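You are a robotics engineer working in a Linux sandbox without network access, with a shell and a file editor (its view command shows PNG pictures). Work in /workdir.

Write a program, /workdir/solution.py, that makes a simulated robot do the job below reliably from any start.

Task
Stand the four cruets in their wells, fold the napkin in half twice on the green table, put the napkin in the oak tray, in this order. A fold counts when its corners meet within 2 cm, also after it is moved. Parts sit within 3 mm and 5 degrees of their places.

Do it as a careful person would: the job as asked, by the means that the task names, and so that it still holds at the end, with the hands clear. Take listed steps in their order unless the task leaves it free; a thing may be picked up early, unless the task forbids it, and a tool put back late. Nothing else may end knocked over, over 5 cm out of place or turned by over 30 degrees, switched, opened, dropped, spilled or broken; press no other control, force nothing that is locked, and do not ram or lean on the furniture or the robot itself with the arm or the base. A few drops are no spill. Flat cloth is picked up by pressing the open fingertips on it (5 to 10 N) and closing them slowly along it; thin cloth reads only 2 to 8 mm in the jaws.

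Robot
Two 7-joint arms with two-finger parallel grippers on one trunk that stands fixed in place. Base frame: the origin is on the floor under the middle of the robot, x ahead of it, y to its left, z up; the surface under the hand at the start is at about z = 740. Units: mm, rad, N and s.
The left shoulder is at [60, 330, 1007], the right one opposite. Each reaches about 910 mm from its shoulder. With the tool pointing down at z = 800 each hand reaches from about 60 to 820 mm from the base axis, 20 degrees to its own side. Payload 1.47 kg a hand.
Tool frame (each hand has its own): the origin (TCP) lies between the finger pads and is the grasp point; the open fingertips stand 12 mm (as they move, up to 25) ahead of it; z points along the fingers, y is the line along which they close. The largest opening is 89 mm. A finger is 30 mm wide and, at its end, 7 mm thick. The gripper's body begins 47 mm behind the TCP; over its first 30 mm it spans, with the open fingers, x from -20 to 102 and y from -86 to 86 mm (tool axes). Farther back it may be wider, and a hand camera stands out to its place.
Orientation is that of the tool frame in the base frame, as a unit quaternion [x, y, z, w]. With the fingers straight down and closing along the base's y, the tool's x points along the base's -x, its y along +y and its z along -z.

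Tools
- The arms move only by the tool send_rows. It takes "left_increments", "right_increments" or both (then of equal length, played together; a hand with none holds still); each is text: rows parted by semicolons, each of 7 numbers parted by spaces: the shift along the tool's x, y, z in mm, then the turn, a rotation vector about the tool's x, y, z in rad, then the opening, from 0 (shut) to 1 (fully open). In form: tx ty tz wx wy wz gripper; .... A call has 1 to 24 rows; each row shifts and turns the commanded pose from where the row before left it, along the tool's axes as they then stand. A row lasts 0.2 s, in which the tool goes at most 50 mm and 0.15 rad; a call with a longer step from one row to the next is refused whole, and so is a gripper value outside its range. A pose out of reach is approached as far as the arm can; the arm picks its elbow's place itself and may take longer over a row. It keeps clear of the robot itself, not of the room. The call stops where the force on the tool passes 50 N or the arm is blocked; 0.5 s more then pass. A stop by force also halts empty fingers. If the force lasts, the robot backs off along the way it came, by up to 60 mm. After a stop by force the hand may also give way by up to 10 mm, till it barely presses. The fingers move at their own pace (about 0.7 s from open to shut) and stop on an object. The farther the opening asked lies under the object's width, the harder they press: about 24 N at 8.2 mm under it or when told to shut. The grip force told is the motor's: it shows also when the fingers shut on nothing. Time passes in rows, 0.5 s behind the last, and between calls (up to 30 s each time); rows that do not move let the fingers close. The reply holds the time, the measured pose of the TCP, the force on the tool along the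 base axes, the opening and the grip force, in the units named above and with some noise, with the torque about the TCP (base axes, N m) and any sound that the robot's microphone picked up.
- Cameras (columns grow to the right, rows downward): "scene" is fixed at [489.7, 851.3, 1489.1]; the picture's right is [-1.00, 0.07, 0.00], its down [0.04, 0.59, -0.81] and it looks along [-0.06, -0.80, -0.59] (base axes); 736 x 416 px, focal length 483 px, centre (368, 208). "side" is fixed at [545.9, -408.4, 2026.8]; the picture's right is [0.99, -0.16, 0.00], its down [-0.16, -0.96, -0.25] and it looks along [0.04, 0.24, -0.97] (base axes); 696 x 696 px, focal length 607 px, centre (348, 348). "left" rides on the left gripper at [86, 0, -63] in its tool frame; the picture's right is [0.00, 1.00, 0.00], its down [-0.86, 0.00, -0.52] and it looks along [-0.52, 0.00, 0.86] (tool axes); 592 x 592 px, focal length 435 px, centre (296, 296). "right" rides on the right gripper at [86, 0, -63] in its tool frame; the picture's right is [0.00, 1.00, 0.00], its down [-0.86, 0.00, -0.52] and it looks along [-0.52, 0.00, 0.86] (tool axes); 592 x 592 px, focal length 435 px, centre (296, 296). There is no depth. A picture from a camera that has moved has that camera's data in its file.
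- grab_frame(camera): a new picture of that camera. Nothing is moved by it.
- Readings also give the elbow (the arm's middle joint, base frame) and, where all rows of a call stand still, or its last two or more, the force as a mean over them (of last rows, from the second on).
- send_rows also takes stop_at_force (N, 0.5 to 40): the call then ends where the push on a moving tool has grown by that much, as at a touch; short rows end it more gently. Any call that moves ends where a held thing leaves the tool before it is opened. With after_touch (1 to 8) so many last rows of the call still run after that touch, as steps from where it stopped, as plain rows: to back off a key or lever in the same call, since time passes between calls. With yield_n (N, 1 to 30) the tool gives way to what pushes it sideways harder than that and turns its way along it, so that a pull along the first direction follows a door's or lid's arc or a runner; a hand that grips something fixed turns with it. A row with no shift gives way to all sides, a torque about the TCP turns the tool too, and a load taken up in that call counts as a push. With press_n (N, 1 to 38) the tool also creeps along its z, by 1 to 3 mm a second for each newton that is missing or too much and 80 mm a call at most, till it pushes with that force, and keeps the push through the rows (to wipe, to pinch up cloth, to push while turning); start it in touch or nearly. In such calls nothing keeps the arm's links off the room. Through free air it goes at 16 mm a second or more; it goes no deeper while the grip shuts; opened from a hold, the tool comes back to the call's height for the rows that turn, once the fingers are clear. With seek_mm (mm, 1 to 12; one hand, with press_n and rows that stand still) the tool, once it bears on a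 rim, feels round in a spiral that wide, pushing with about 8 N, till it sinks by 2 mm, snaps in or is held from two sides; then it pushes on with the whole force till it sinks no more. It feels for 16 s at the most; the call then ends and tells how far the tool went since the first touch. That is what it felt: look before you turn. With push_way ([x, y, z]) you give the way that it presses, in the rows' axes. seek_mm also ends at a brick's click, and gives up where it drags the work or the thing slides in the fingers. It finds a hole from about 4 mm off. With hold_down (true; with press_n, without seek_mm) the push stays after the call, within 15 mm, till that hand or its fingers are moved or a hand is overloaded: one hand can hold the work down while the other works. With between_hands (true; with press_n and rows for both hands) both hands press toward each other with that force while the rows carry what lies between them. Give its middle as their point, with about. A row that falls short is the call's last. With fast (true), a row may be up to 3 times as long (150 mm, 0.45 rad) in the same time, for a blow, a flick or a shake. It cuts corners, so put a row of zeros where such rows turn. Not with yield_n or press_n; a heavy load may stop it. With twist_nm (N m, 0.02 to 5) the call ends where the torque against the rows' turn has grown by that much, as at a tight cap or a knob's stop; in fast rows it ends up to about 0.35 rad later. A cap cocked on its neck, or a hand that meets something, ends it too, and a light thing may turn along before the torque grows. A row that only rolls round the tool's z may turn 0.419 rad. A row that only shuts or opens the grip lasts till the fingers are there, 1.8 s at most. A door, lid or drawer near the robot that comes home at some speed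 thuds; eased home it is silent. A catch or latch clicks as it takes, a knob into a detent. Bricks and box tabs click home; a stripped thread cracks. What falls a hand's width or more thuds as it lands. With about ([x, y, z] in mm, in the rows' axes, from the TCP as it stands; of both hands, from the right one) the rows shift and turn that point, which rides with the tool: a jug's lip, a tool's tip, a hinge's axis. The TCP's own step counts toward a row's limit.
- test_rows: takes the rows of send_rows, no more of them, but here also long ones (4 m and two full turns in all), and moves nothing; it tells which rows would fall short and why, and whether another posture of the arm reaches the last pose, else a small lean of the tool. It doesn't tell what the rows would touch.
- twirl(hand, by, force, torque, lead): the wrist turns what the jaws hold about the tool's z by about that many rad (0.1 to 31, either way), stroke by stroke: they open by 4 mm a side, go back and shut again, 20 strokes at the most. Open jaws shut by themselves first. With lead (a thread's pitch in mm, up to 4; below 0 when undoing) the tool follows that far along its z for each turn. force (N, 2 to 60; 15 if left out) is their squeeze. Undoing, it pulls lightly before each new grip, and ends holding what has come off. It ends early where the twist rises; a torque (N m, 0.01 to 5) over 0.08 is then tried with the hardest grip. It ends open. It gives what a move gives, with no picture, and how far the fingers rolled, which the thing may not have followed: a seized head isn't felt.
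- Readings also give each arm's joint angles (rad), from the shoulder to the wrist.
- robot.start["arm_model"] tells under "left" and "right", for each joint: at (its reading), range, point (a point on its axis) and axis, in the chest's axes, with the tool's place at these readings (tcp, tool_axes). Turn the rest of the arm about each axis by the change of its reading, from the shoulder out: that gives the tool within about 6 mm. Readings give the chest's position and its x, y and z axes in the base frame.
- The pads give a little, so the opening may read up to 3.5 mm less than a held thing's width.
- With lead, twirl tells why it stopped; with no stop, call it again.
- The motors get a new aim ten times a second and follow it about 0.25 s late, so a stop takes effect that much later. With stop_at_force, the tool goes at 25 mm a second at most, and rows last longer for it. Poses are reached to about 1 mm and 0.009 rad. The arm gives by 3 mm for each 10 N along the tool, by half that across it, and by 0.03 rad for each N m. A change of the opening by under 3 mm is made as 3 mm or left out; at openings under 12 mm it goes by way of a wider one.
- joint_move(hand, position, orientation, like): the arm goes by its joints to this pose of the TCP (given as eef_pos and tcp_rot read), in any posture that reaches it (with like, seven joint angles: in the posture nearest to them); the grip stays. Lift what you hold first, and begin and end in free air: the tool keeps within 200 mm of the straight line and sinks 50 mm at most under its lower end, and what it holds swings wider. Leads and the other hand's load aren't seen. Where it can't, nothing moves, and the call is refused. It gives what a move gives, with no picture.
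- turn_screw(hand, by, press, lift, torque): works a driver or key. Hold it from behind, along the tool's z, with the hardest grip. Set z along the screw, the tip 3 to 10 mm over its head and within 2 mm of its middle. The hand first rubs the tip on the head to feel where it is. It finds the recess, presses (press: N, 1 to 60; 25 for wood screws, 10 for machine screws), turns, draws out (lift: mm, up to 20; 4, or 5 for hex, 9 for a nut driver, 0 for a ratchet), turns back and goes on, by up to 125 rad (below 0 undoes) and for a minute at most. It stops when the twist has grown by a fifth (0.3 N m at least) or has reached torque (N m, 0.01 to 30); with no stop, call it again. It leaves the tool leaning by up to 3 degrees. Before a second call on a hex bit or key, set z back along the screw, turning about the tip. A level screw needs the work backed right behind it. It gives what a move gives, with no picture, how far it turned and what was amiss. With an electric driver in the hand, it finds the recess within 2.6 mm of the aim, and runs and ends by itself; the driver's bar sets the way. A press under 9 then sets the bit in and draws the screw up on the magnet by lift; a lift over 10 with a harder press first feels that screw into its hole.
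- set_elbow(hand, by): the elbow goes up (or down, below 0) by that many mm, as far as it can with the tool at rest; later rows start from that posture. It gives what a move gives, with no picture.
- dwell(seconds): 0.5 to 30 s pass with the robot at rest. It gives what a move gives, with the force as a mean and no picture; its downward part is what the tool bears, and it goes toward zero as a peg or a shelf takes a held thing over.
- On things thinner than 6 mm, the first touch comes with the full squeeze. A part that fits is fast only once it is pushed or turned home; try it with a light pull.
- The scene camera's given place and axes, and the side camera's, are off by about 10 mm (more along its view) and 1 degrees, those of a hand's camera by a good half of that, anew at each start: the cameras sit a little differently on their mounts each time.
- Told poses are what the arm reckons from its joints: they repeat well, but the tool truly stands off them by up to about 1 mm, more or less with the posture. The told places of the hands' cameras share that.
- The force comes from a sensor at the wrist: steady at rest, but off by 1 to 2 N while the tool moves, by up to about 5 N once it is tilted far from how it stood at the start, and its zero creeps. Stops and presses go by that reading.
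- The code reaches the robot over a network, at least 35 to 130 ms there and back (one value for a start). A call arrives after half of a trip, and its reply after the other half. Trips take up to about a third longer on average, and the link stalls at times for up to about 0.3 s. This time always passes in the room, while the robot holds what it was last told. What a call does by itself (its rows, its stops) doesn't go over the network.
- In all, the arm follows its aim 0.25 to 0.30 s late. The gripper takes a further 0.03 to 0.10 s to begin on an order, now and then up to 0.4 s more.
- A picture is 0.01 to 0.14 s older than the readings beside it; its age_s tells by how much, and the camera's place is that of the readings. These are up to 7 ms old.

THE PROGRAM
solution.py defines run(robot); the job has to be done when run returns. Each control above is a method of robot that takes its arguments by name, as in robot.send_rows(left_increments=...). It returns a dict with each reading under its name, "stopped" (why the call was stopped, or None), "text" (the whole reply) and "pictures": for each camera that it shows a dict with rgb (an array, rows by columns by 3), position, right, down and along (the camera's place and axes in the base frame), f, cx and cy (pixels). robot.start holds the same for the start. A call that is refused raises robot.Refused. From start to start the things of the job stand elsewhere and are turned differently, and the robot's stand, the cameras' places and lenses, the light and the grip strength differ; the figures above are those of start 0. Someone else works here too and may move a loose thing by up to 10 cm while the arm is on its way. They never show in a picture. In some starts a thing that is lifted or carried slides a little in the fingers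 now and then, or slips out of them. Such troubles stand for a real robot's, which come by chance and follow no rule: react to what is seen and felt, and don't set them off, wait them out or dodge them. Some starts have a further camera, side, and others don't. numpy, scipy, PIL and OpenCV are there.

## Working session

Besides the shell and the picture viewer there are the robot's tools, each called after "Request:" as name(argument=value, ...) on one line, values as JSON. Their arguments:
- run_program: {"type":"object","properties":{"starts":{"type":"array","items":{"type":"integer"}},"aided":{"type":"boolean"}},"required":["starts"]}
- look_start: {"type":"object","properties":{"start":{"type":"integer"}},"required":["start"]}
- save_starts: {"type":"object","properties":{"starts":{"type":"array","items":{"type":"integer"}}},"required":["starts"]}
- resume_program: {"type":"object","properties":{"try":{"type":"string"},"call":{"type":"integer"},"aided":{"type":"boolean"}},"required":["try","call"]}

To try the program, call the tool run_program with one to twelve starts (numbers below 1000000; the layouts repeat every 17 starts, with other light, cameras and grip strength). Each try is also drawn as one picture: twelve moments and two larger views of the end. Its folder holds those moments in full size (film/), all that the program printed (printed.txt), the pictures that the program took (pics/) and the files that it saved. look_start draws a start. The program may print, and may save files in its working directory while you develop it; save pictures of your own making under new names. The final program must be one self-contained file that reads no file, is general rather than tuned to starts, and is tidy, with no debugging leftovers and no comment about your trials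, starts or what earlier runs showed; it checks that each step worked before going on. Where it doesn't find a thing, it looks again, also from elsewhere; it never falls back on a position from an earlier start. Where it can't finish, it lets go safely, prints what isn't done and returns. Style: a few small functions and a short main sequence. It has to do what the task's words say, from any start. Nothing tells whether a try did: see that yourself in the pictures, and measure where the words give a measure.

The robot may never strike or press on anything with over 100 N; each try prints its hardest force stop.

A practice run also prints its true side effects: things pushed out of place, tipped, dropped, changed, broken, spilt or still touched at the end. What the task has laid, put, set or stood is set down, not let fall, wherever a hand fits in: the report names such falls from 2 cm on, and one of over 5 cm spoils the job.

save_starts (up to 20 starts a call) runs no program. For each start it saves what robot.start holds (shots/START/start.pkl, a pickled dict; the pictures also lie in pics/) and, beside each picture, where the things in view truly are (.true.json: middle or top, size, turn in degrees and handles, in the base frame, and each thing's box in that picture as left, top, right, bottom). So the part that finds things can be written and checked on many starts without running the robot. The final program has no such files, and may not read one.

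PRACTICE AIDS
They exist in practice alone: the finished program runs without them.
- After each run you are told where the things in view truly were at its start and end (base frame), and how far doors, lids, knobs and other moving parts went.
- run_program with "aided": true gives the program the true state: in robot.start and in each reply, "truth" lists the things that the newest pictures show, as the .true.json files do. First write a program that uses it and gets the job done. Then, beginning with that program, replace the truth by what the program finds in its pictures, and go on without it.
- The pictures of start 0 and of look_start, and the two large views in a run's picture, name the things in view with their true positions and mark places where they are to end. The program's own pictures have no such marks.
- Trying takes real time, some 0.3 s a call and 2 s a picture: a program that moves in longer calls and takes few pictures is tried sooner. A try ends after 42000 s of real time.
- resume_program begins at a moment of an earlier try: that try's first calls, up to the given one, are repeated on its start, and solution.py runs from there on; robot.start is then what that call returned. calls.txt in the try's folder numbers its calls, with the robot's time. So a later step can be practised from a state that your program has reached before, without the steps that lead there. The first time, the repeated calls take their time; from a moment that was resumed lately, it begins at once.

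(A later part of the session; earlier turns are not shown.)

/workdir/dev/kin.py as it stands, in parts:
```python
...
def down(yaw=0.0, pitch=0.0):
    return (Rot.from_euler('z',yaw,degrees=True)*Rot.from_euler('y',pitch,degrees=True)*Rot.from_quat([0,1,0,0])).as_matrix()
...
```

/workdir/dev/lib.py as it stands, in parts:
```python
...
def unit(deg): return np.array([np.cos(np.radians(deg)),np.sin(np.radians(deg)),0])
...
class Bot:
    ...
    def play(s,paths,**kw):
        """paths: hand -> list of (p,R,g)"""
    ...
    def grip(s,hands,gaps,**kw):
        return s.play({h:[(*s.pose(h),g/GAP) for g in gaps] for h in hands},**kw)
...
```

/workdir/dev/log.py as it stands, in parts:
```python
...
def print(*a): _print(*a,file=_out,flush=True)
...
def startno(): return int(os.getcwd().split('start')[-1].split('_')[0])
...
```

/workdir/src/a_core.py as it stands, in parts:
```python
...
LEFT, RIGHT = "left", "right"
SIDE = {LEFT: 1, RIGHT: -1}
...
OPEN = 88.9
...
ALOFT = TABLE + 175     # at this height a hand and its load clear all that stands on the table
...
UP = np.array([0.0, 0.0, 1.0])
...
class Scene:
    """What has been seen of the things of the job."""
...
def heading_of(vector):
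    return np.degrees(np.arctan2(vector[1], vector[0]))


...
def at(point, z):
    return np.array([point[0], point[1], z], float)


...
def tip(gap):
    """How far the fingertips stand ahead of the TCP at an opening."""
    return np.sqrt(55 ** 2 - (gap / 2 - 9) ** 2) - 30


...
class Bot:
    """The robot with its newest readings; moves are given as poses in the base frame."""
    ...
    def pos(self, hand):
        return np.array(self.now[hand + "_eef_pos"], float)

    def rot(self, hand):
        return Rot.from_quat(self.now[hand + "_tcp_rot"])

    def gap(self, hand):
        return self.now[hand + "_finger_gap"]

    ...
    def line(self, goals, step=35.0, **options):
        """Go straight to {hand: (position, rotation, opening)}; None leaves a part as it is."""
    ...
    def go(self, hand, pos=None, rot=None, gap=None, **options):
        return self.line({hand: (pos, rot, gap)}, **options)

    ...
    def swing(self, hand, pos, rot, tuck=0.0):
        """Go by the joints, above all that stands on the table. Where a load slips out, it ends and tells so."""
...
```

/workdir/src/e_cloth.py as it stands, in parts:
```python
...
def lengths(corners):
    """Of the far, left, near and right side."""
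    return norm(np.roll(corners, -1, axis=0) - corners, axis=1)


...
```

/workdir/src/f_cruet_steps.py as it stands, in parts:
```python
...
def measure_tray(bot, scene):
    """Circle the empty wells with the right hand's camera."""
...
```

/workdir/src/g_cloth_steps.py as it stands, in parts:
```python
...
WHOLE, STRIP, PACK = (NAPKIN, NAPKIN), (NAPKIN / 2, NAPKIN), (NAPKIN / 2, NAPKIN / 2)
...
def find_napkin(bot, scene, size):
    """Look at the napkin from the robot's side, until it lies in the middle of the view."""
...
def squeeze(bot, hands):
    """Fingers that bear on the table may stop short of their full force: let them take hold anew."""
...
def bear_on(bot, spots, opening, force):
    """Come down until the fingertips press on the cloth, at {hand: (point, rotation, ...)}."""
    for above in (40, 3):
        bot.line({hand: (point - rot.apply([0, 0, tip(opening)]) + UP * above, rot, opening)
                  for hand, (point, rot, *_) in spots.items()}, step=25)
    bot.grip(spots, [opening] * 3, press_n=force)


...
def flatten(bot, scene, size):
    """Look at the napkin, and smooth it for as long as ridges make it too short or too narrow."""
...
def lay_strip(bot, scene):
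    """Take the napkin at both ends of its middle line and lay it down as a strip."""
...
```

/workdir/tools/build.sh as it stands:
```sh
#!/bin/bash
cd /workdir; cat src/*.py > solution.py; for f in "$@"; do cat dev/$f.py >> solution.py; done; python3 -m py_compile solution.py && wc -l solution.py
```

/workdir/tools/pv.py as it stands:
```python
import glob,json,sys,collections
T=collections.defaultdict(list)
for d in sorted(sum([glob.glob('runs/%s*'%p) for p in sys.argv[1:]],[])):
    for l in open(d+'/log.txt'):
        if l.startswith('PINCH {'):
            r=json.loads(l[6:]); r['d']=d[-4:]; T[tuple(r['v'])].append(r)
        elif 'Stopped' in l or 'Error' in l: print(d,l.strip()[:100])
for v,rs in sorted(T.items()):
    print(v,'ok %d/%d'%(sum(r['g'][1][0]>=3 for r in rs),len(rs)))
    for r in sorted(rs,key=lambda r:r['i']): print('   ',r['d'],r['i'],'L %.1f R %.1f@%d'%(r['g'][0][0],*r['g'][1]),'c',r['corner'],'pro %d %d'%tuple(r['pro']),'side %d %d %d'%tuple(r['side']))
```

```bash
cd /workdir && python3 tools/pv.py 062; cat dev/log.py | head -60
```

```text
(23, 0, 16, 48, 6) ok 5/12
    3523 0 L 2.7 R 1.9@22 c 9.8 pro -2 -2 side 4 2 1
    3528 0 L 2.7 R 3.1@26 c 9.5 pro -2 -2 side 2 1 -1
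    3538 0 L 2.4 R 2.0@25 c 10.4 pro -1 -2 side 3 2 -1
    3521 1 L 2.8 R 2.8@21 c 11.8 pro -1 0 side 5 5 -1
    3525 1 L 2.9 R 2.9@18 c 11.2 pro -1 0 side 0 -1 -5
    3535 1 L 2.4 R 1.9@28 c 8.8 pro -10 0 side 2 12 5
    3518 2 L 3.2 R 3.6@21 c 9.7 pro -7 0 side 2 7 0
    3533 2 L 2.6 R 4.0@17 c 11.1 pro -8 0 side 2 7 -1
    3540 2 L 2.9 R 1.9@21 c 7.0 pro -11 -2 side 4 8 2
    3516 3 L 3.0 R 1.9@19 c 8.8 pro 1 -8 side 7 0 -1
    3527 3 L 2.9 R 4.3@21 c 11.2 pro -3 0 side 4 4 -1
    3530 3 L 0.0 R 6.4@16 c 3.8 pro -17 1 side 24 33 24
(23, 14, 8, 48, 6) ok 8/12
    3521 0 L 3.2 R 3.9@21 c 9.8 pro -2 -2 side 2 1 -1
    3525 0 L 2.9 R 3.9@28 c 9.2 pro -2 -2 side 2 2 0
    3535 0 L 2.7 R 3.2@28 c 10.8 pro -4 -1 side 1 6 1
    3518 1 L 3.2 R 3.2@22 c 13.5 pro -4 -1 side 5 7 3
    3533 1 L 2.6 R 2.6@28 c 12.5 pro -1 -1 side 6 6 2
    3540 1 L 2.9 R 1.9@20 c 10.9 pro -2 0 side 5 4 2
    3516 2 L 3.0 R 4.1@21 c 14.2 pro -1 0 side -3 -5 -7
    3527 2 L 2.9 R 4.0@21 c 13.5 pro -1 0 side 3 2 0
    3530 2 L 2.8 R 3.6@21 c 9.8 pro -9 0 side 3 9 3
    3523 3 L 2.7 R 1.9@17 c 10.8 pro -2 -1 side 5 2 1
    3528 3 L 2.7 R 3.1@23 c 11.1 pro -4 1 side 3 5 1
    3538 3 L 2.9 R 2.9@28 c 4.7 pro -25 3 side 2 6 1
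(23, 14, 16, 48, 6) ok 6/12
    3516 0 L 3.3 R 4.4@21 c 12.3 pro -2 -2 side 3 3 -2
    3527 0 L 3.2 R 3.6@20 c 13.6 pro -1 -1 side 3 2 -3
    3530 0 L 2.8 R 3.6@28 c 10.1 pro -1 -1 side 2 2 -3
    3523 1 L 2.7 R 1.9@20 c 13.7 pro -4 0 side 9 7 3
    3528 1 L 2.7 R 2.7@20 c 13.3 pro -2 -1 side 4 3 -2
    3538 1 L 2.9 R 2.0@25 c 11.9 pro -4 -1 side 9 9 4
    3521 2 L 2.8 R 3.9@21 c 16.5 pro -2 0 side 0 -1 -7
    3525 2 L 2.9 R 2.3@23 c 14.8 pro -2 -1 side 6 4 1
    3535 2 L 2.7 R 1.9@28 c 12.6 pro -5 1 side -1 5 -3
    3518 3 L 3.2 R 3.6@22 c 16.6 pro -6 0 side 5 10 3
    3533 3 L 2.6 R 3.6@28 c 12.8 pro -3 0 side 5 6 1
    3540 3 L 3.2 R 1.9@17 c 6.4 pro -12 0 side -2 4 -4
(31, 14, 16, 48, 6) ok 6/12
    3518 0 L 2.9 R 2.1@21 c 21.2 pro -4 -1 side 2 6 0
    3533 0 L 2.6 R 4.0@28 c 21.2 pro -2 -2 side 5 4 -2
    3540 0 L 2.9 R 2.9@21 c 17.8 pro -3 -2 side 5 3 1
    3516 1 L 3.0 R 3.0@21 c 22.9 pro -2 0 side 6 6 2
    3527 1 L 2.9 R 4.3@21 c 23.2 pro -1 0 side -1 -2 -6
    3530 1 L 2.5 R 2.5@28 c 20.6 pro -1 -1 side 5 3 0
    3523 2 L 2.7 R 3.2@22 c 23.7 pro -5 0 side -1 -2 -5
    3528 2 L 2.7 R 2.4@21 c 20.4 pro -6 -1 side -2 -1 -5
    3538 2 L 2.9 R 2.9@28 c 15.3 pro -22 1 side -3 0 -5
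    3521 3 L 2.8 R 2.8@14 c 21.4 pro 0 -2 side 5 1 -1
    3525 3 L 2.9 R 3.1@28 c 25.3 pro -24 1 side 1 17 4
    3535 3 L 2.7 R 3.2@20 c 14.0 pro -15 -1 side 7 12 5


# ======== dev
import time, os, json, sys, traceback
_out=open('log.txt','w'); _print=print
def print(*a): _print(*a,file=_out,flush=True)
np.set_printoptions(precision=1,suppress=True,linewidth=200)
_calls=[0]; _T0=time.time(); _truth=[None]; META=[]; K={}; _B=[None]; _stack=[]; _minel=[0]
def startno(): return int(os.getcwd().split('start')[-1].split('_')[0])
_call=Bot.call
def _logged(self,tool,**args):
    _B[0]=self
    try: st=_call(self,tool,**args)
    except Exception as e:
        _calls[0]+=1; print('  #',_calls[0],'REFUSED',tool,str(e)[:200]); raise
    _calls[0]+=1; r=self.now
    if tool=='grab_frame':
        h=args['camera']; _truth[0]=r.get('truth')
        for t in _truth[0] or []:
            if 'centre' in t: K[t['name']]=t
        META.append(dict(call=_calls[0],hand=h,tag='/'.join(_stack),pos=r[h+'_eef_pos'],rot=r[h+'_tcp_rot'],gap=self.gap(h),truth=_truth[0],mount=self.mount[h].tolist())); json.dump(META,open('meta.json','w'))
    else:
        ex=[l[:110] for l in r['text'].split('\n') if not l.startswith(('left_','right_','chest','time_s','head pan')) and 'joints allow' not in l and 'stops so far' not in l and 'hardest press' not in l and not('as much as was asked' in l and _stack[-1] in('sink','set_down','put_fallen:sal','put_fallen:pep','put_fallen:vin','put_fallen:oil'))]
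        if ex: print('  #',_calls[0],r.get('time_s'),_stack[-1:],ex,'ST=%s'%str(st)[:60] if st else '')
        _print(_calls[0],r['time_s'],_stack[-1:],tool,*['%s %s F %s gap %s %s el %s q %s'%(h[0],r[h+'_eef_pos'],r[h+'_force'],r[h+'_finger_gap'],r[h+'_grasp_force'],[int(x) for x in r[h+'_elbow']],[round(x,1) for x in r[h+'_joint angles']]) for h in SIDE if h+'_increments' in args or args.get('hand')==h],file=_all,flush=True)
    return st
_all=open('all.txt','w')
Bot.call=_logged
def _nap():
    t=K.get('napkin')
    if not t: return ''
    c=np.array(t['own_corners']); d=lambda i,j:norm(c[i]-c[j])
    return 'TRUE pairs %.0f %.0f all %.0f top %.0f %s'%(d(0,3),d(1,2),max(d(i,j) for i in range(4) for j in range(4)),t['top_z'],c[:,:2].astype(int).tolist())
def _cr(c):
    t=K.get(c.name); return None if t is None else (np.array(t['centre'])-UP*c.height/2).round(1),t and t['tilt']
def _watch(name,report=None):
    if name not in globals(): return
    f=globals()[name]
    def g(*a,**k):
        _stack.append(name+''.join(':'+x.name[:3] for x in a if isinstance(x,Cruet)) if name not in('sink','set_down') else name)
        try: r=f(*a,**k)
        finally: _stack.pop()
        if report:
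            try: print('%d t%.0f'%(_calls[0],_B[0].now['time_s']),name,*report(r,*a))
            except Exception as e: print('report',name,repr(e))
        return r
    globals()[name]=g
def _tray(s): return s.tray.round(1), K.get('oak tray') and (s.tray-np.r_[K['oak tray']['centre'][:2],K['oak tray']['yaw']+90]).round(1)
_watch('find_tray',lambda r,b,s:_tray(s)); _watch('measure_tray',lambda r,b,s:(*_tray(s),b.mount[RIGHT]))
_watch('survey_cruets',lambda r,b,s:(b.mount[LEFT],*[(c.name[:3],(s.feet[c]-(_cr(c)[0] if c.name in K else 0))[:2].round(1).tolist()) for c in s.feet]))
_watch('approach',lambda r,b,s,c,h:(c.name[:3],h,r,s.feet.get(c),*_cr(c)))
_watch('take',lambda r,b,s,c,h:(c.name[:3],h,r,b.gap(h),None if r is None else (foot_held(b,h,r)-_cr(c)[0])[:2]))
_watch('set_down',lambda r,b,s,c,h,*a:(s.feet.get(c),))
_watch('secure',lambda r,b,h,c,hold:(r,) if r else (r,b.gap(h),b.now[h+'_grasp_force'],b.pos(h),*_cr(c)))
_watch('sink',lambda r,b,w,l,f:(r,'hold',l,'z %.1f'%(foot_held(b,RIGHT,l)[2]-FLOOR),'xy',(foot_held(b,RIGHT,l)-w)[:2],'el',b.now['right_elbow']))
_watch('insert',lambda r,b,s,c,h:(c.name[:3],r,*(((_cr(c)[0]-well_of(np.r_[K['oak tray']['centre'][:2],K['oak tray']['yaw']+90],c)),_cr(c)[1]) if c.name in K else ())))
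_watch('stands_in',lambda r,v,c,w:(c.name[:3],r))
_watch('spot_cloth',lambda r,v,s,z:(None,) if r[0] is None else (r[0][:,:2].round().astype(int).tolist(),lengths(r[0]).round(),'%.2f'%r[1],_nap()))
_watch('squeeze',lambda r,b,sp,*a:[(h[0],b.gap(h),b.now[h+'_grasp_force']) for h in sp]); _watch('is_neat',lambda r,*a:(r,))
_watch('spot_fallen',lambda r,v,c,p:(c.name[:3],None if r[0] is None else r,*_cr(c))); _watch('take_fallen',lambda r,b,c,h,p,ro:(h,r,b.gap(h),b.now[h+'_joint angles'])); _watch('put_fallen',lambda r,b,c,h,p,ro:(h,r,p))
```

```bash
cd /workdir && cat src/a_core.py
```

```text
"""Stand four cruets in their wells, fold the napkin in half twice and lay it in the tray."""
from dataclasses import dataclass, field, replace

import cv2
import numpy as np
from scipy.optimize import least_squares
from scipy.spatial.transform import Rotation as Rot

LEFT, RIGHT = "left", "right"
SIDE = {LEFT: 1, RIGHT: -1}
OTHER = {LEFT: RIGHT, RIGHT: LEFT}
SHOULDER = {LEFT: np.array([60.0, 330.0]), RIGHT: np.array([60.0, -330.0])}
REACH = 685.0           # from the shoulder, with the fingers pointing down
OPEN = 88.9
TABLE = 740.0
ALOFT = TABLE + 175     # at this height a hand and its load clear all that stands on the table
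PARK = {LEFT: ((380, 560, 1020), 90, 0), RIGHT: ((500, -230, 1080), -90, 90)}      # place, yaw, tuck
UP = np.array([0.0, 0.0, 1.0])
norm = np.linalg.norm

TRAY_SIZE = 320.0, 240.0
RIM, FLOOR = TABLE + 24, TABLE + 8      # top of the tray; floor of its wells and of its compartment
WELLS_AHEAD = 120.0                     # of the tray's middle
COMPARTMENT_AHEAD = -36.0
NAPKIN = 340.0


@dataclass(frozen=True)
class Cruet:
    name: str
    colour: str
    radius: float
    shoulder: float     # height up to which it has that radius
    top: float          # radius of its cap or cork
    height: float
    well: float         # place of its well in the row

    @property
    def shaker(self):
        return self.name.endswith("shaker")


CRUETS = (Cruet("salt shaker", "white", 14.0, 58.0, 10.0, 62.0, 97.0),
          Cruet("pepper shaker", "black", 17.0, 62.0, 13.0, 66.0, 42.0),
          Cruet("vinegar cruet", "red", 20.5, 49.5, 9.1, 90.5, -19.0),
          Cruet("oil cruet", "yellow", 24.0, 49.5, 9.1, 90.5, -87.0))


@dataclass
class Scene:
    """What has been seen of the things of the job."""
    tray: np.ndarray = None                         # x, y, yaw
    feet: dict = field(default_factory=dict)        # of the cruets that wait their turn
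    left_at: dict = field(default_factory=dict)     # where a hand last had to do with each cruet
    table: object = None                            # a view of the table between the arms
    napkin: np.ndarray = None                       # corners of its outline
    straight: float = 0.0                           # share of that outline that runs straight from corner to corner


class Failed(Exception):
    """A step could not be finished."""


# ---------------------------------------------------------------- geometry (mm, degrees)

def unit(heading):
    return np.array([np.cos(np.radians(heading)), np.sin(np.radians(heading)), 0.0])


def heading_of(vector):
    return np.degrees(np.arctan2(vector[1], vector[0]))


def wrap(angle):
    return (angle + 180) % 360 - 180


def at(point, z):
    return np.array([point[0], point[1], z], float)


def down(yaw, lean=0.0, toward=0.0):
    """Fingers down, the camera on the side opposite to yaw, the tips leaning toward a heading."""
    tilt = Rot.from_rotvec(unit(toward - 90) * np.radians(lean))
    return tilt * Rot.from_euler("z", yaw, degrees=True) * Rot.from_quat([0, 1, 0, 0])


def tip(gap):
    """How far the fingertips stand ahead of the TCP at an opening."""
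    return np.sqrt(55 ** 2 - (gap / 2 - 9) ** 2) - 30


# ---------------------------------------------------------------- motion

class Bot:
    """The robot with its newest readings; moves are given as poses in the base frame."""

    def __init__(self, robot):
        self.robot = robot
        self.now = dict(robot.start)
        self.asked = {hand: min(OPEN, self.gap(hand)) for hand in SIDE}
        self.mount = {hand: np.zeros(6) for hand in SIDE}

    def pos(self, hand):
        return np.array(self.now[hand + "_eef_pos"], float)

    def rot(self, hand):
        return Rot.from_quat(self.now[hand + "_tcp_rot"])

    def gap(self, hand):
        return self.now[hand + "_finger_gap"]

    def call(self, tool, **args):
        reply = getattr(self.robot, tool)(**args)
        self.now.update(reply)
        return reply.get("stopped")

    def look(self, hand):
        self.call("grab_frame", camera=hand)
        return View(self.now["pictures"][hand], self.mount[hand])

    def play(self, paths, **options):
        """Run {hand: [(position, rotation, opening), ...]}; gives why it was stopped, or None."""
        last = {hand: (self.pos(hand), self.rot(hand)) for hand in paths}
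        for first in range(0, len(next(iter(paths.values()))), 24):
            args = {}
            for hand, path in paths.items():
                rows = []
                for pos, rot, gap in path[first:first + 24]:
                    back = last[hand][1].inv()
                    row = [*back.apply(pos - last[hand][0]), *(back * rot).as_rotvec(), gap / OPEN]
                    rows.append(" ".join(f"{value:.4f}" for value in row))
                    last[hand], self.asked[hand] = (pos, rot), gap
                args[hand + "_increments"] = ";".join(rows)
            stopped = self.call("send_rows", **args, **options)
            if stopped:
                return stopped
        return None

    def line(self, goals, step=35.0, **options):
        """Go straight to {hand: (position, rotation, opening)}; None leaves a part as it is."""
        legs, rows = {}, 1
        for hand, (pos, rot, gap) in goals.items():
            shift = np.zeros(3) if pos is None else pos - self.pos(hand)
            turn = np.zeros(3) if rot is None else (rot * self.rot(hand).inv()).as_rotvec()
            legs[hand] = shift, turn, self.asked[hand] if gap is None else gap
            rows = max(rows, int(np.ceil(max(norm(shift) / step, norm(turn) / 0.13))))
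        return self.play({hand: [(self.pos(hand) + shift * t, Rot.from_rotvec(turn * t) * self.rot(hand), gap)
                                 for t in np.arange(1, rows + 1) / rows]
                          for hand, (shift, turn, gap) in legs.items()}, **options)

    def go(self, hand, pos=None, rot=None, gap=None, **options):
        return self.line({hand: (pos, rot, gap)}, **options)

    def grip(self, hands, gaps, **options):
        return self.play({hand: [(self.pos(hand), self.rot(hand), gap) for gap in gaps] for hand in hands}, **options)

    def arm(self, hand, joints):
        """The TCP, the tool's axes and the elbow at these joint angles."""
        model = self.robot.start["arm_model"][hand]
        turn, shift, points = np.eye(3), np.array(self.robot.start["chest position"], float), []
        for point, axis, angle in zip(model["point"], model["axis"], np.subtract(joints, model["at"])):
            points.append(turn @ point + shift)
            turn = turn @ cv2.Rodrigues(np.multiply(axis, angle / norm(axis)))[0]
            shift = points[-1] - turn @ point
        return turn @ model["tcp"] + shift, turn @ np.transpose(model["tool_axes"]), points[3]

    def posture(self, hand, pos, rot, tuck):
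        """Joint angles for a pose, with the elbow tucked in by that much toward the other arm."""
        bearing = heading_of(pos[:2] - SHOULDER[hand])
        inward = unit(bearing - 90 * SIDE[hand])[:2]
        roll = wrap(SIDE[hand] * (heading_of(rot.apply([1, 0, 0])) - bearing))
        swivel = tuck / 150
        usual = np.array([np.radians(-SIDE[hand] * bearing) + swivel, 0.5, -swivel, 1.8, 0, 1, np.radians(roll)])

        def misfit(joints):
            tcp, axes, elbow = self.arm(hand, joints)
            return np.r_[tcp - pos, 300 * cv2.Rodrigues(rot.as_matrix() @ axes.T)[0].ravel(),
                         0.05 * ((elbow[:2] - SHOULDER[hand]) @ inward - tuck), joints - usual]
        lowest = np.where((np.arange(7) == 1) & (tuck != 0), 0.05, -np.inf)
        joints = least_squares(misfit, usual, bounds=(lowest, np.inf), max_nfev=40).x
        return np.radians(wrap(np.degrees(joints)))

    def legs(self, hand, pos, rot, tuck):
        """Poses and postures on the way to a pose: the joints turn evenly, unless the tool would dip or stray."""
        postures = np.array(self.now[hand + "_joint angles"]), self.posture(hand, pos, rot, tuck)
        count, legs = int(np.abs(postures[1] - postures[0])[:6].max() / 0.5) + 2, []
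        for point, like in zip(np.linspace(self.pos(hand), pos, count)[1:-1], np.linspace(*postures, count)[1:-1]):
            tcp, axes, _ = self.arm(hand, like)
            safe = tcp[2] > ALOFT + 20 and norm((tcp - point)[:2]) < 110
            legs.append((tcp, Rot.from_matrix(axes), like) if safe else (point, down(heading_of(-axes[:, 0])), like))
        return legs + [(pos, rot, postures[1])]

    def swing(self, hand, pos, rot, tuck=0.0):
        """Go by the joints, above all that stands on the table. Where a load slips out, it ends and tells so."""
        if self.pos(hand)[2] < ALOFT - 15:
            self.go(hand, at(self.pos(hand), ALOFT))
        for point, turned, like in self.legs(hand, np.array(pos, float), rot, tuck):
            try:
                stopped = self.call("joint_move", hand=hand, position=point.tolist(),
                                    orientation=turned.as_quat().tolist(), like=like.tolist())
            except self.robot.Refused:
                stopped = self.go(hand, point, turned)
            if stopped and "left the tool" not in stopped:
                raise Failed(f"the {hand} arm met something on its way")
            if stopped:
                return stopped
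        return None

    def park(self, hand):
        """Get this hand out of the other one's way."""
        pos, yaw, tuck = PARK[hand]
        if SIDE[hand] * (self.pos(hand)[1] - pos[1]) < -10 or self.pos(hand)[2] < ALOFT - 15:
            self.swing(hand, pos, down(yaw), tuck)

    def look_from(self, hand, pos, yaw, tuck=0.0):
        self.park(OTHER[hand])
        self.swing(hand, pos, down(yaw), tuck)
        return self.look(hand)
```

```bash
cd /workdir && cat src/e_cloth.py; sed -n 1,80p src/b_view.py
```

```text
def cloth_outline(corners, z):
    """Points along the sides of a four-cornered piece of cloth, and their normals."""
    corners = np.c_[np.reshape(corners, (4, 2)), np.full(4, z)]
    sides = np.roll(corners, -1, axis=0) - corners
    points = corners[:, None] + sides[:, None] * np.linspace(0.04, 0.96, 30)[:, None]
    return points.reshape(-1, 3), np.repeat(np.cross(sides, UP) / norm(sides, axis=1, keepdims=True), 30, axis=0)


def lengths(corners):
    """Of the far, left, near and right side."""
    return norm(np.roll(corners, -1, axis=0) - corners, axis=1)


def excess(corners, size):
    """By how much each side is longer than that of flat cloth of this size; opposite sides share a column."""
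    return lengths(corners).reshape(2, 2) - size[::-1] + 2


def fit_cloth(view, size, z):
    """Corners (far right, far left, near left, near right) of blue cloth of about this size, or None;
    and the share of the straight lines between them that its edges follow."""
    def blue(colours):
        return np.clip(1.3 * colours[..., 2] - colours[..., 1] - 0.3 * np.median(view.image[..., 2]), -0.4, 0.3)
    score, (*middle, yaw) = spot_rectangle(view, blue, size, z, np.arange(-45, 45, 3))
    if score < 0.12:
        return None, 0.0
    guess = [middle + (unit(yaw) * size[0] * ahead + unit(yaw + 90) * size[1] * left)[:2] / 2
             for ahead, left in ((1, -1), (1, 1), (-1, 1), (-1, -1))]
    corners, share = fit([view], lambda _, values: cloth_outline(values, z), np.ravel(guess), 12.0, (14, 8, 4, 3))
    return np.c_[corners.reshape(4, 2), np.full(4, z)], share


def spot_cloth(view, size, z):
    """The best outline of cloth that lies flat, or else is shortened by a ridge along or across it."""
    best = -np.inf, None, 0.0
    for ridge in ((0, 0), (25, 0), (0, 25)):
        corners, share = fit_cloth(view, np.subtract(size, ridge), z)
        merit = -np.inf if corners is None else share - excess(corners, size).max() / 200 - sum(ridge) / 800
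        if merit > best[0]:
            best = merit, corners, share
    return best[1:]


# ---------------------------------------------------------------- seeing

class View:
    """A picture of a hand's camera. mount corrects the camera's told place (mm) and axes (mrad)."""

    def __init__(self, picture, mount):
        self.picture, self.mount = picture, mount
        self.told = np.array([picture["right"], picture["down"], picture["along"]], float)
        self.centre = np.array([picture["cx"], picture["cy"]]) - 0.5
        self.image = np.log(cv2.GaussianBlur(np.asarray(picture["rgb"], np.float32), (0, 0), 0.9) + 10)

    @property
    def eye(self):
        return self.picture["position"] + self.mount[:3] @ self.told

    @property
    def axes(self):
        return cv2.Rodrigues(self.mount[3:] / 1000)[0] @ self.told

    def pixels(self, points):
        seen = (points - self.eye) @ self.axes.T
        return self.centre + self.picture["f"] * seen[..., :2] / np.maximum(seen[..., 2:], 1)

    def cast(self, pixels, z):
        """Where the rays through these pixels meet the height z."""
        rays = (pixels - self.centre) / self.picture["f"] @ self.axes[:2] + self.axes[2]
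        return self.eye + rays * ((z - self.eye[2]) / rays[..., 2])[..., None]

    def grain(self, points):
        """The size of a pixel at these points."""
        return norm(points - self.eye, axis=-1, keepdims=True) / self.picture["f"]

    def colours(self, points):
        """Log of red, green and blue at these points; nan outside of the picture."""
        pixels = self.pixels(points).astype(np.float32).reshape(-1, 2)
        padded = np.resize(pixels, (len(pixels) // 1000 + 1, 1000, 2))
        found = cv2.remap(self.image, padded, None, cv2.INTER_LINEAR, borderValue=(np.nan,) * 3)
        return found.reshape(-1, 3)[:len(pixels)].reshape(points.shape)

    def contrast(self, points, normals, width):
        """How much the colour changes across an outline, between width before and behind it."""
        change = self.colours(points + normals * width) - self.colours(points - normals * width)
        return np.nan_to_num(norm(change, axis=-1))

    def edges(self, points, normals, reach):
        """The pixel and the strength of the clearest edge within reach pixels of each point."""
        steps = np.arange(-reach, reach + 0.1, 0.25)[:, None, None]
        normals = normals * self.grain(points)
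        strength = self.contrast(points + normals * steps, normals, 1.0)
        best = np.argmax(strength * (1 - 0.3 * (steps[..., 0] / reach) ** 2), axis=0)
        inside = (best > 0) & (best < len(steps) - 1)
        return self.pixels(points + normals * steps[best, 0]), strength[best, np.arange(len(best))] * inside


def fit(views, outline, guess, spread, reaches=(6, 3, 2)):
    """Move outline(view, values) -> (points, normals) onto the edges in the views.

    spread tells how far each value may be off. Gives the values and the share of the outline that was seen."""
    values = np.array(guess, float)
    for reach in reaches:
        found = [view.edges(*outline(view, values), reach) for view in views]

        def misses(trial):
            parts = []
            for view, (pixels, _) in zip(views, found):
                points, normals = outline(view, trial)
                parts.append(np.sum((view.cast(pixels, points[:, 2]) - points) * normals / view.grain(points), axis=1))
            return np.concatenate(parts)
        strength = np.concatenate([strength for _, strength in found])
        weight = np.clip(strength / 0.2, 0, 1)
        values = least_squares(lambda trial: np.r_[weight * np.arcsinh(misses(trial) * 2), (trial - guess) / spread],
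                               values, loss="cauchy", max_nfev=12).x
    return values, np.mean((np.abs(misses(values)) < 1.2) & (strength > 0.05))
```

```bash
cd /workdir && cat > dev/e37.py <<'EOF'

from PIL import Image
STARTS=[3516,3518,3521,3523,3527,3540,3525,3528,3530,3533,3535,3538]
def _snap(bot,tag):
    r=bot.robot.grab_frame(camera='right')
    Image.fromarray(np.asarray(r['pictures']['right']['rgb'],np.uint8)).save('pk_%s_right.png'%tag)

def _stroke(bot,spots,gaps,force):
    bot.play({h:[(bot.pos(h)+bot.rot(h).apply([0,0,tip(bot.asked[h])-tip(g)])+[0.1*(-1)**r,0,0],bot.rot(h),g) for r,g in enumerate(gaps)] for h in spots},press_n=force)

def _pinch2(bot,scene,i,inset=22,lean=14,F=8,op=48,rows=6,dy=0):
    far_right, far_left, near_left, near_right = scene.napkin
    yaw = heading_of(far_left + near_left - far_right - near_right) - 90
    middle, half = scene.napkin.mean(axis=0), np.mean(lengths(scene.napkin)[1::2]) / 2
    u=unit(yaw); v=unit(yaw+90)
    far, near = middle + u * (half - 18) + UP * 1.8 + v*(0.14*F-1+dy), middle - u * (half - inset) + UP * max(1,2.5*lean/14) - v*(0.15*F+1-dy)
    spots = {LEFT: (far, down(yaw + 180, 10, yaw + 180), 0), RIGHT: (near, down(yaw, lean, yaw), 0)}
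    c=np.array(K['napkin']['own_corners'])
    pro=((c[2]-c[1])@u,(c[3]-c[0])@u); edge=(c[0]+c[1])@u/2
    bot.swing(LEFT, far + [30, 200, 190], down(yaw + 180), -180)
    bot.swing(RIGHT, near + UP * 130, down(yaw), -35)
    bot.go(LEFT, far + UP * 130)
    rec={}; b=bot
    bear_on(bot,spots,op,F)
    rec['corner']=(b.pos(RIGHT)+b.rot(RIGHT).apply([15,0,tip(op)]))@u-edge
    rec['side']=[b.pos(RIGHT)@v-(c[0]+c[1])@v/2,b.pos(RIGHT)@v-(c[2]+c[3])@v/2,b.pos(LEFT)@v-c.mean(0)@v]
    _stroke(bot,spots,[*np.linspace(op,0,rows+1)[1:],0],F)
    squeeze(bot,spots)
    low={h:bot.pos(h) for h in spots}
    bot.play({hand: [(bot.pos(hand) + UP * 18, bot.rot(hand), 0)] * 5 for hand in spots})
    rec['g']=[(b.gap(x),round(b.now[x+'_grasp_force'])) for x in SIDE]; _snap(b,'a%d'%i)
    print('PINCH',json.dumps(dict(i=i,v=[inset,lean,F,op,rows,dy],pro=np.round(pro).tolist(),corner=round(rec['corner'],1),side=np.round(rec['side']).tolist(),g=rec['g'])))
    bot.line({h:(low[h]+UP*1,None,None) for h in spots},step=6)
    bot.grip(spots,[0,0],press_n=6)
    _stroke(bot,spots,[*np.linspace(0,op+4,rows+1)[1:],op+4],6)
    _snap(b,'u%d'%i)
    bot.line({h:(bot.pos(h)+UP*40,None,None) for h in spots},step=20)
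    upright = {hand: down(heading_of(bot.rot(hand).apply([-1, 0, 0]))) for hand in spots}
    bot.line({hand: (at(bot.pos(hand), ALOFT), upright[hand], OPEN) for hand in spots})
    bot.go(LEFT, bot.pos(LEFT) + [0, 350, 30])

def _run(robot):
    k=STARTS.index(startno())
    bot,scene=Bot(robot),Scene(); measure_tray(bot,scene)
    try:
        flatten(bot,scene,WHOLE)
        if not lay_strip(bot,scene): print('V nostrip'); return
        for i in range(NT):
            flatten(bot,scene,STRIP)
            _pinch2(bot,scene,i,**VAR[(i+k)%len(VAR)])
        find_napkin(bot,scene,STRIP)
    except Failed as e: print('Stopped',e)
EOF
cat > dev/v.py <<'EOF'
NT=6
VAR=[dict(),dict(op=66,rows=9),dict(F=16)]
EOF
tools/build.sh log e37 v; tail -25 dev/log.py | cut -c1-200
```

```text
1329 solution.py
            try: print('%d t%.0f'%(_calls[0],_B[0].now['time_s']),name,*report(r,*a))
            except Exception as e: print('report',name,repr(e))
        return r
    globals()[name]=g
def _tray(s): return s.tray.round(1), K.get('oak tray') and (s.tray-np.r_[K['oak tray']['centre'][:2],K['oak tray']['yaw']+90]).round(1)
_watch('find_tray',lambda r,b,s:_tray(s)); _watch('measure_tray',lambda r,b,s:(*_tray(s),b.mount[RIGHT]))
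_watch('survey_cruets',lambda r,b,s:(b.mount[LEFT],*[(c.name[:3],(s.feet[c]-(_cr(c)[0] if c.name in K else 0))[:2].round(1).tolist()) for c in s.feet]))
_watch('approach',lambda r,b,s,c,h:(c.name[:3],h,r,s.feet.get(c),*_cr(c)))
_watch('take',lambda r,b,s,c,h:(c.name[:3],h,r,b.gap(h),None if r is None else (foot_held(b,h,r)-_cr(c)[0])[:2]))
_watch('set_down',lambda r,b,s,c,h,*a:(s.feet.get(c),))
_watch('secure',lambda r,b,h,c,hold:(r,) if r else (r,b.gap(h),b.now[h+'_grasp_force'],b.pos(h),*_cr(c)))
_watch('sink',lambda r,b,w,l,f:(r,'hold',l,'z %.1f'%(foot_held(b,RIGHT,l)[2]-FLOOR),'xy',(foot_held(b,RIGHT,l)-w)[:2],'el',b.now['right_elbow']))
_watch('insert',lambda r,b,s,c,h:(c.name[:3],r,*(((_cr(c)[0]-well_of(np.r_[K['oak tray']['centre'][:2],K['oak tray']['yaw']+90],c)),_cr(c)[1]) if c.name in K else ())))
_watch('stands_in',lambda r,v,c,w:(c.name[:3],r))
_watch('spot_cloth',lambda r,v,s,z:(None,) if r[0] is None else (r[0][:,:2].round().astype(int).tolist(),lengths(r[0]).round(),'%.2f'%r[1],_nap()))
_watch('squeeze',lambda r,b,sp,*a:[(h[0],b.gap(h),b.now[h+'_grasp_force']) for h in sp]); _watch('is_neat',lambda r,*a:(r,))
_watch('spot_fallen',lambda r,v,c,p:(c.name[:3],None if r[0] is None else r,*_cr(c))); _watch('take_fallen',lambda r,b,c,h,p,ro:(h,r,b.gap(h),b.now[h+'_joint angles'])); _watch('put_fallen',lambda r,b
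for _n in('seen_in_well','look_around','carry','seat','find_cruet','lay','find_napkin','stand_cruets','fold_once','fold_again','put_in_tray','let_go','pinch','release','bear_on','lay_strip','lay_pack'
_watch('smooth',lambda *a:('SM',))
STEPS=tuple((globals()[f.__name__],n) for f,n in STEPS)
_run=run
def run(robot):
    try: _run(robot)
    except Exception: print(traceback.format_exc())
    print('END real %.0f'%(time.time()-_T0),'t',_B[0].now['time_s'],_nap())
```

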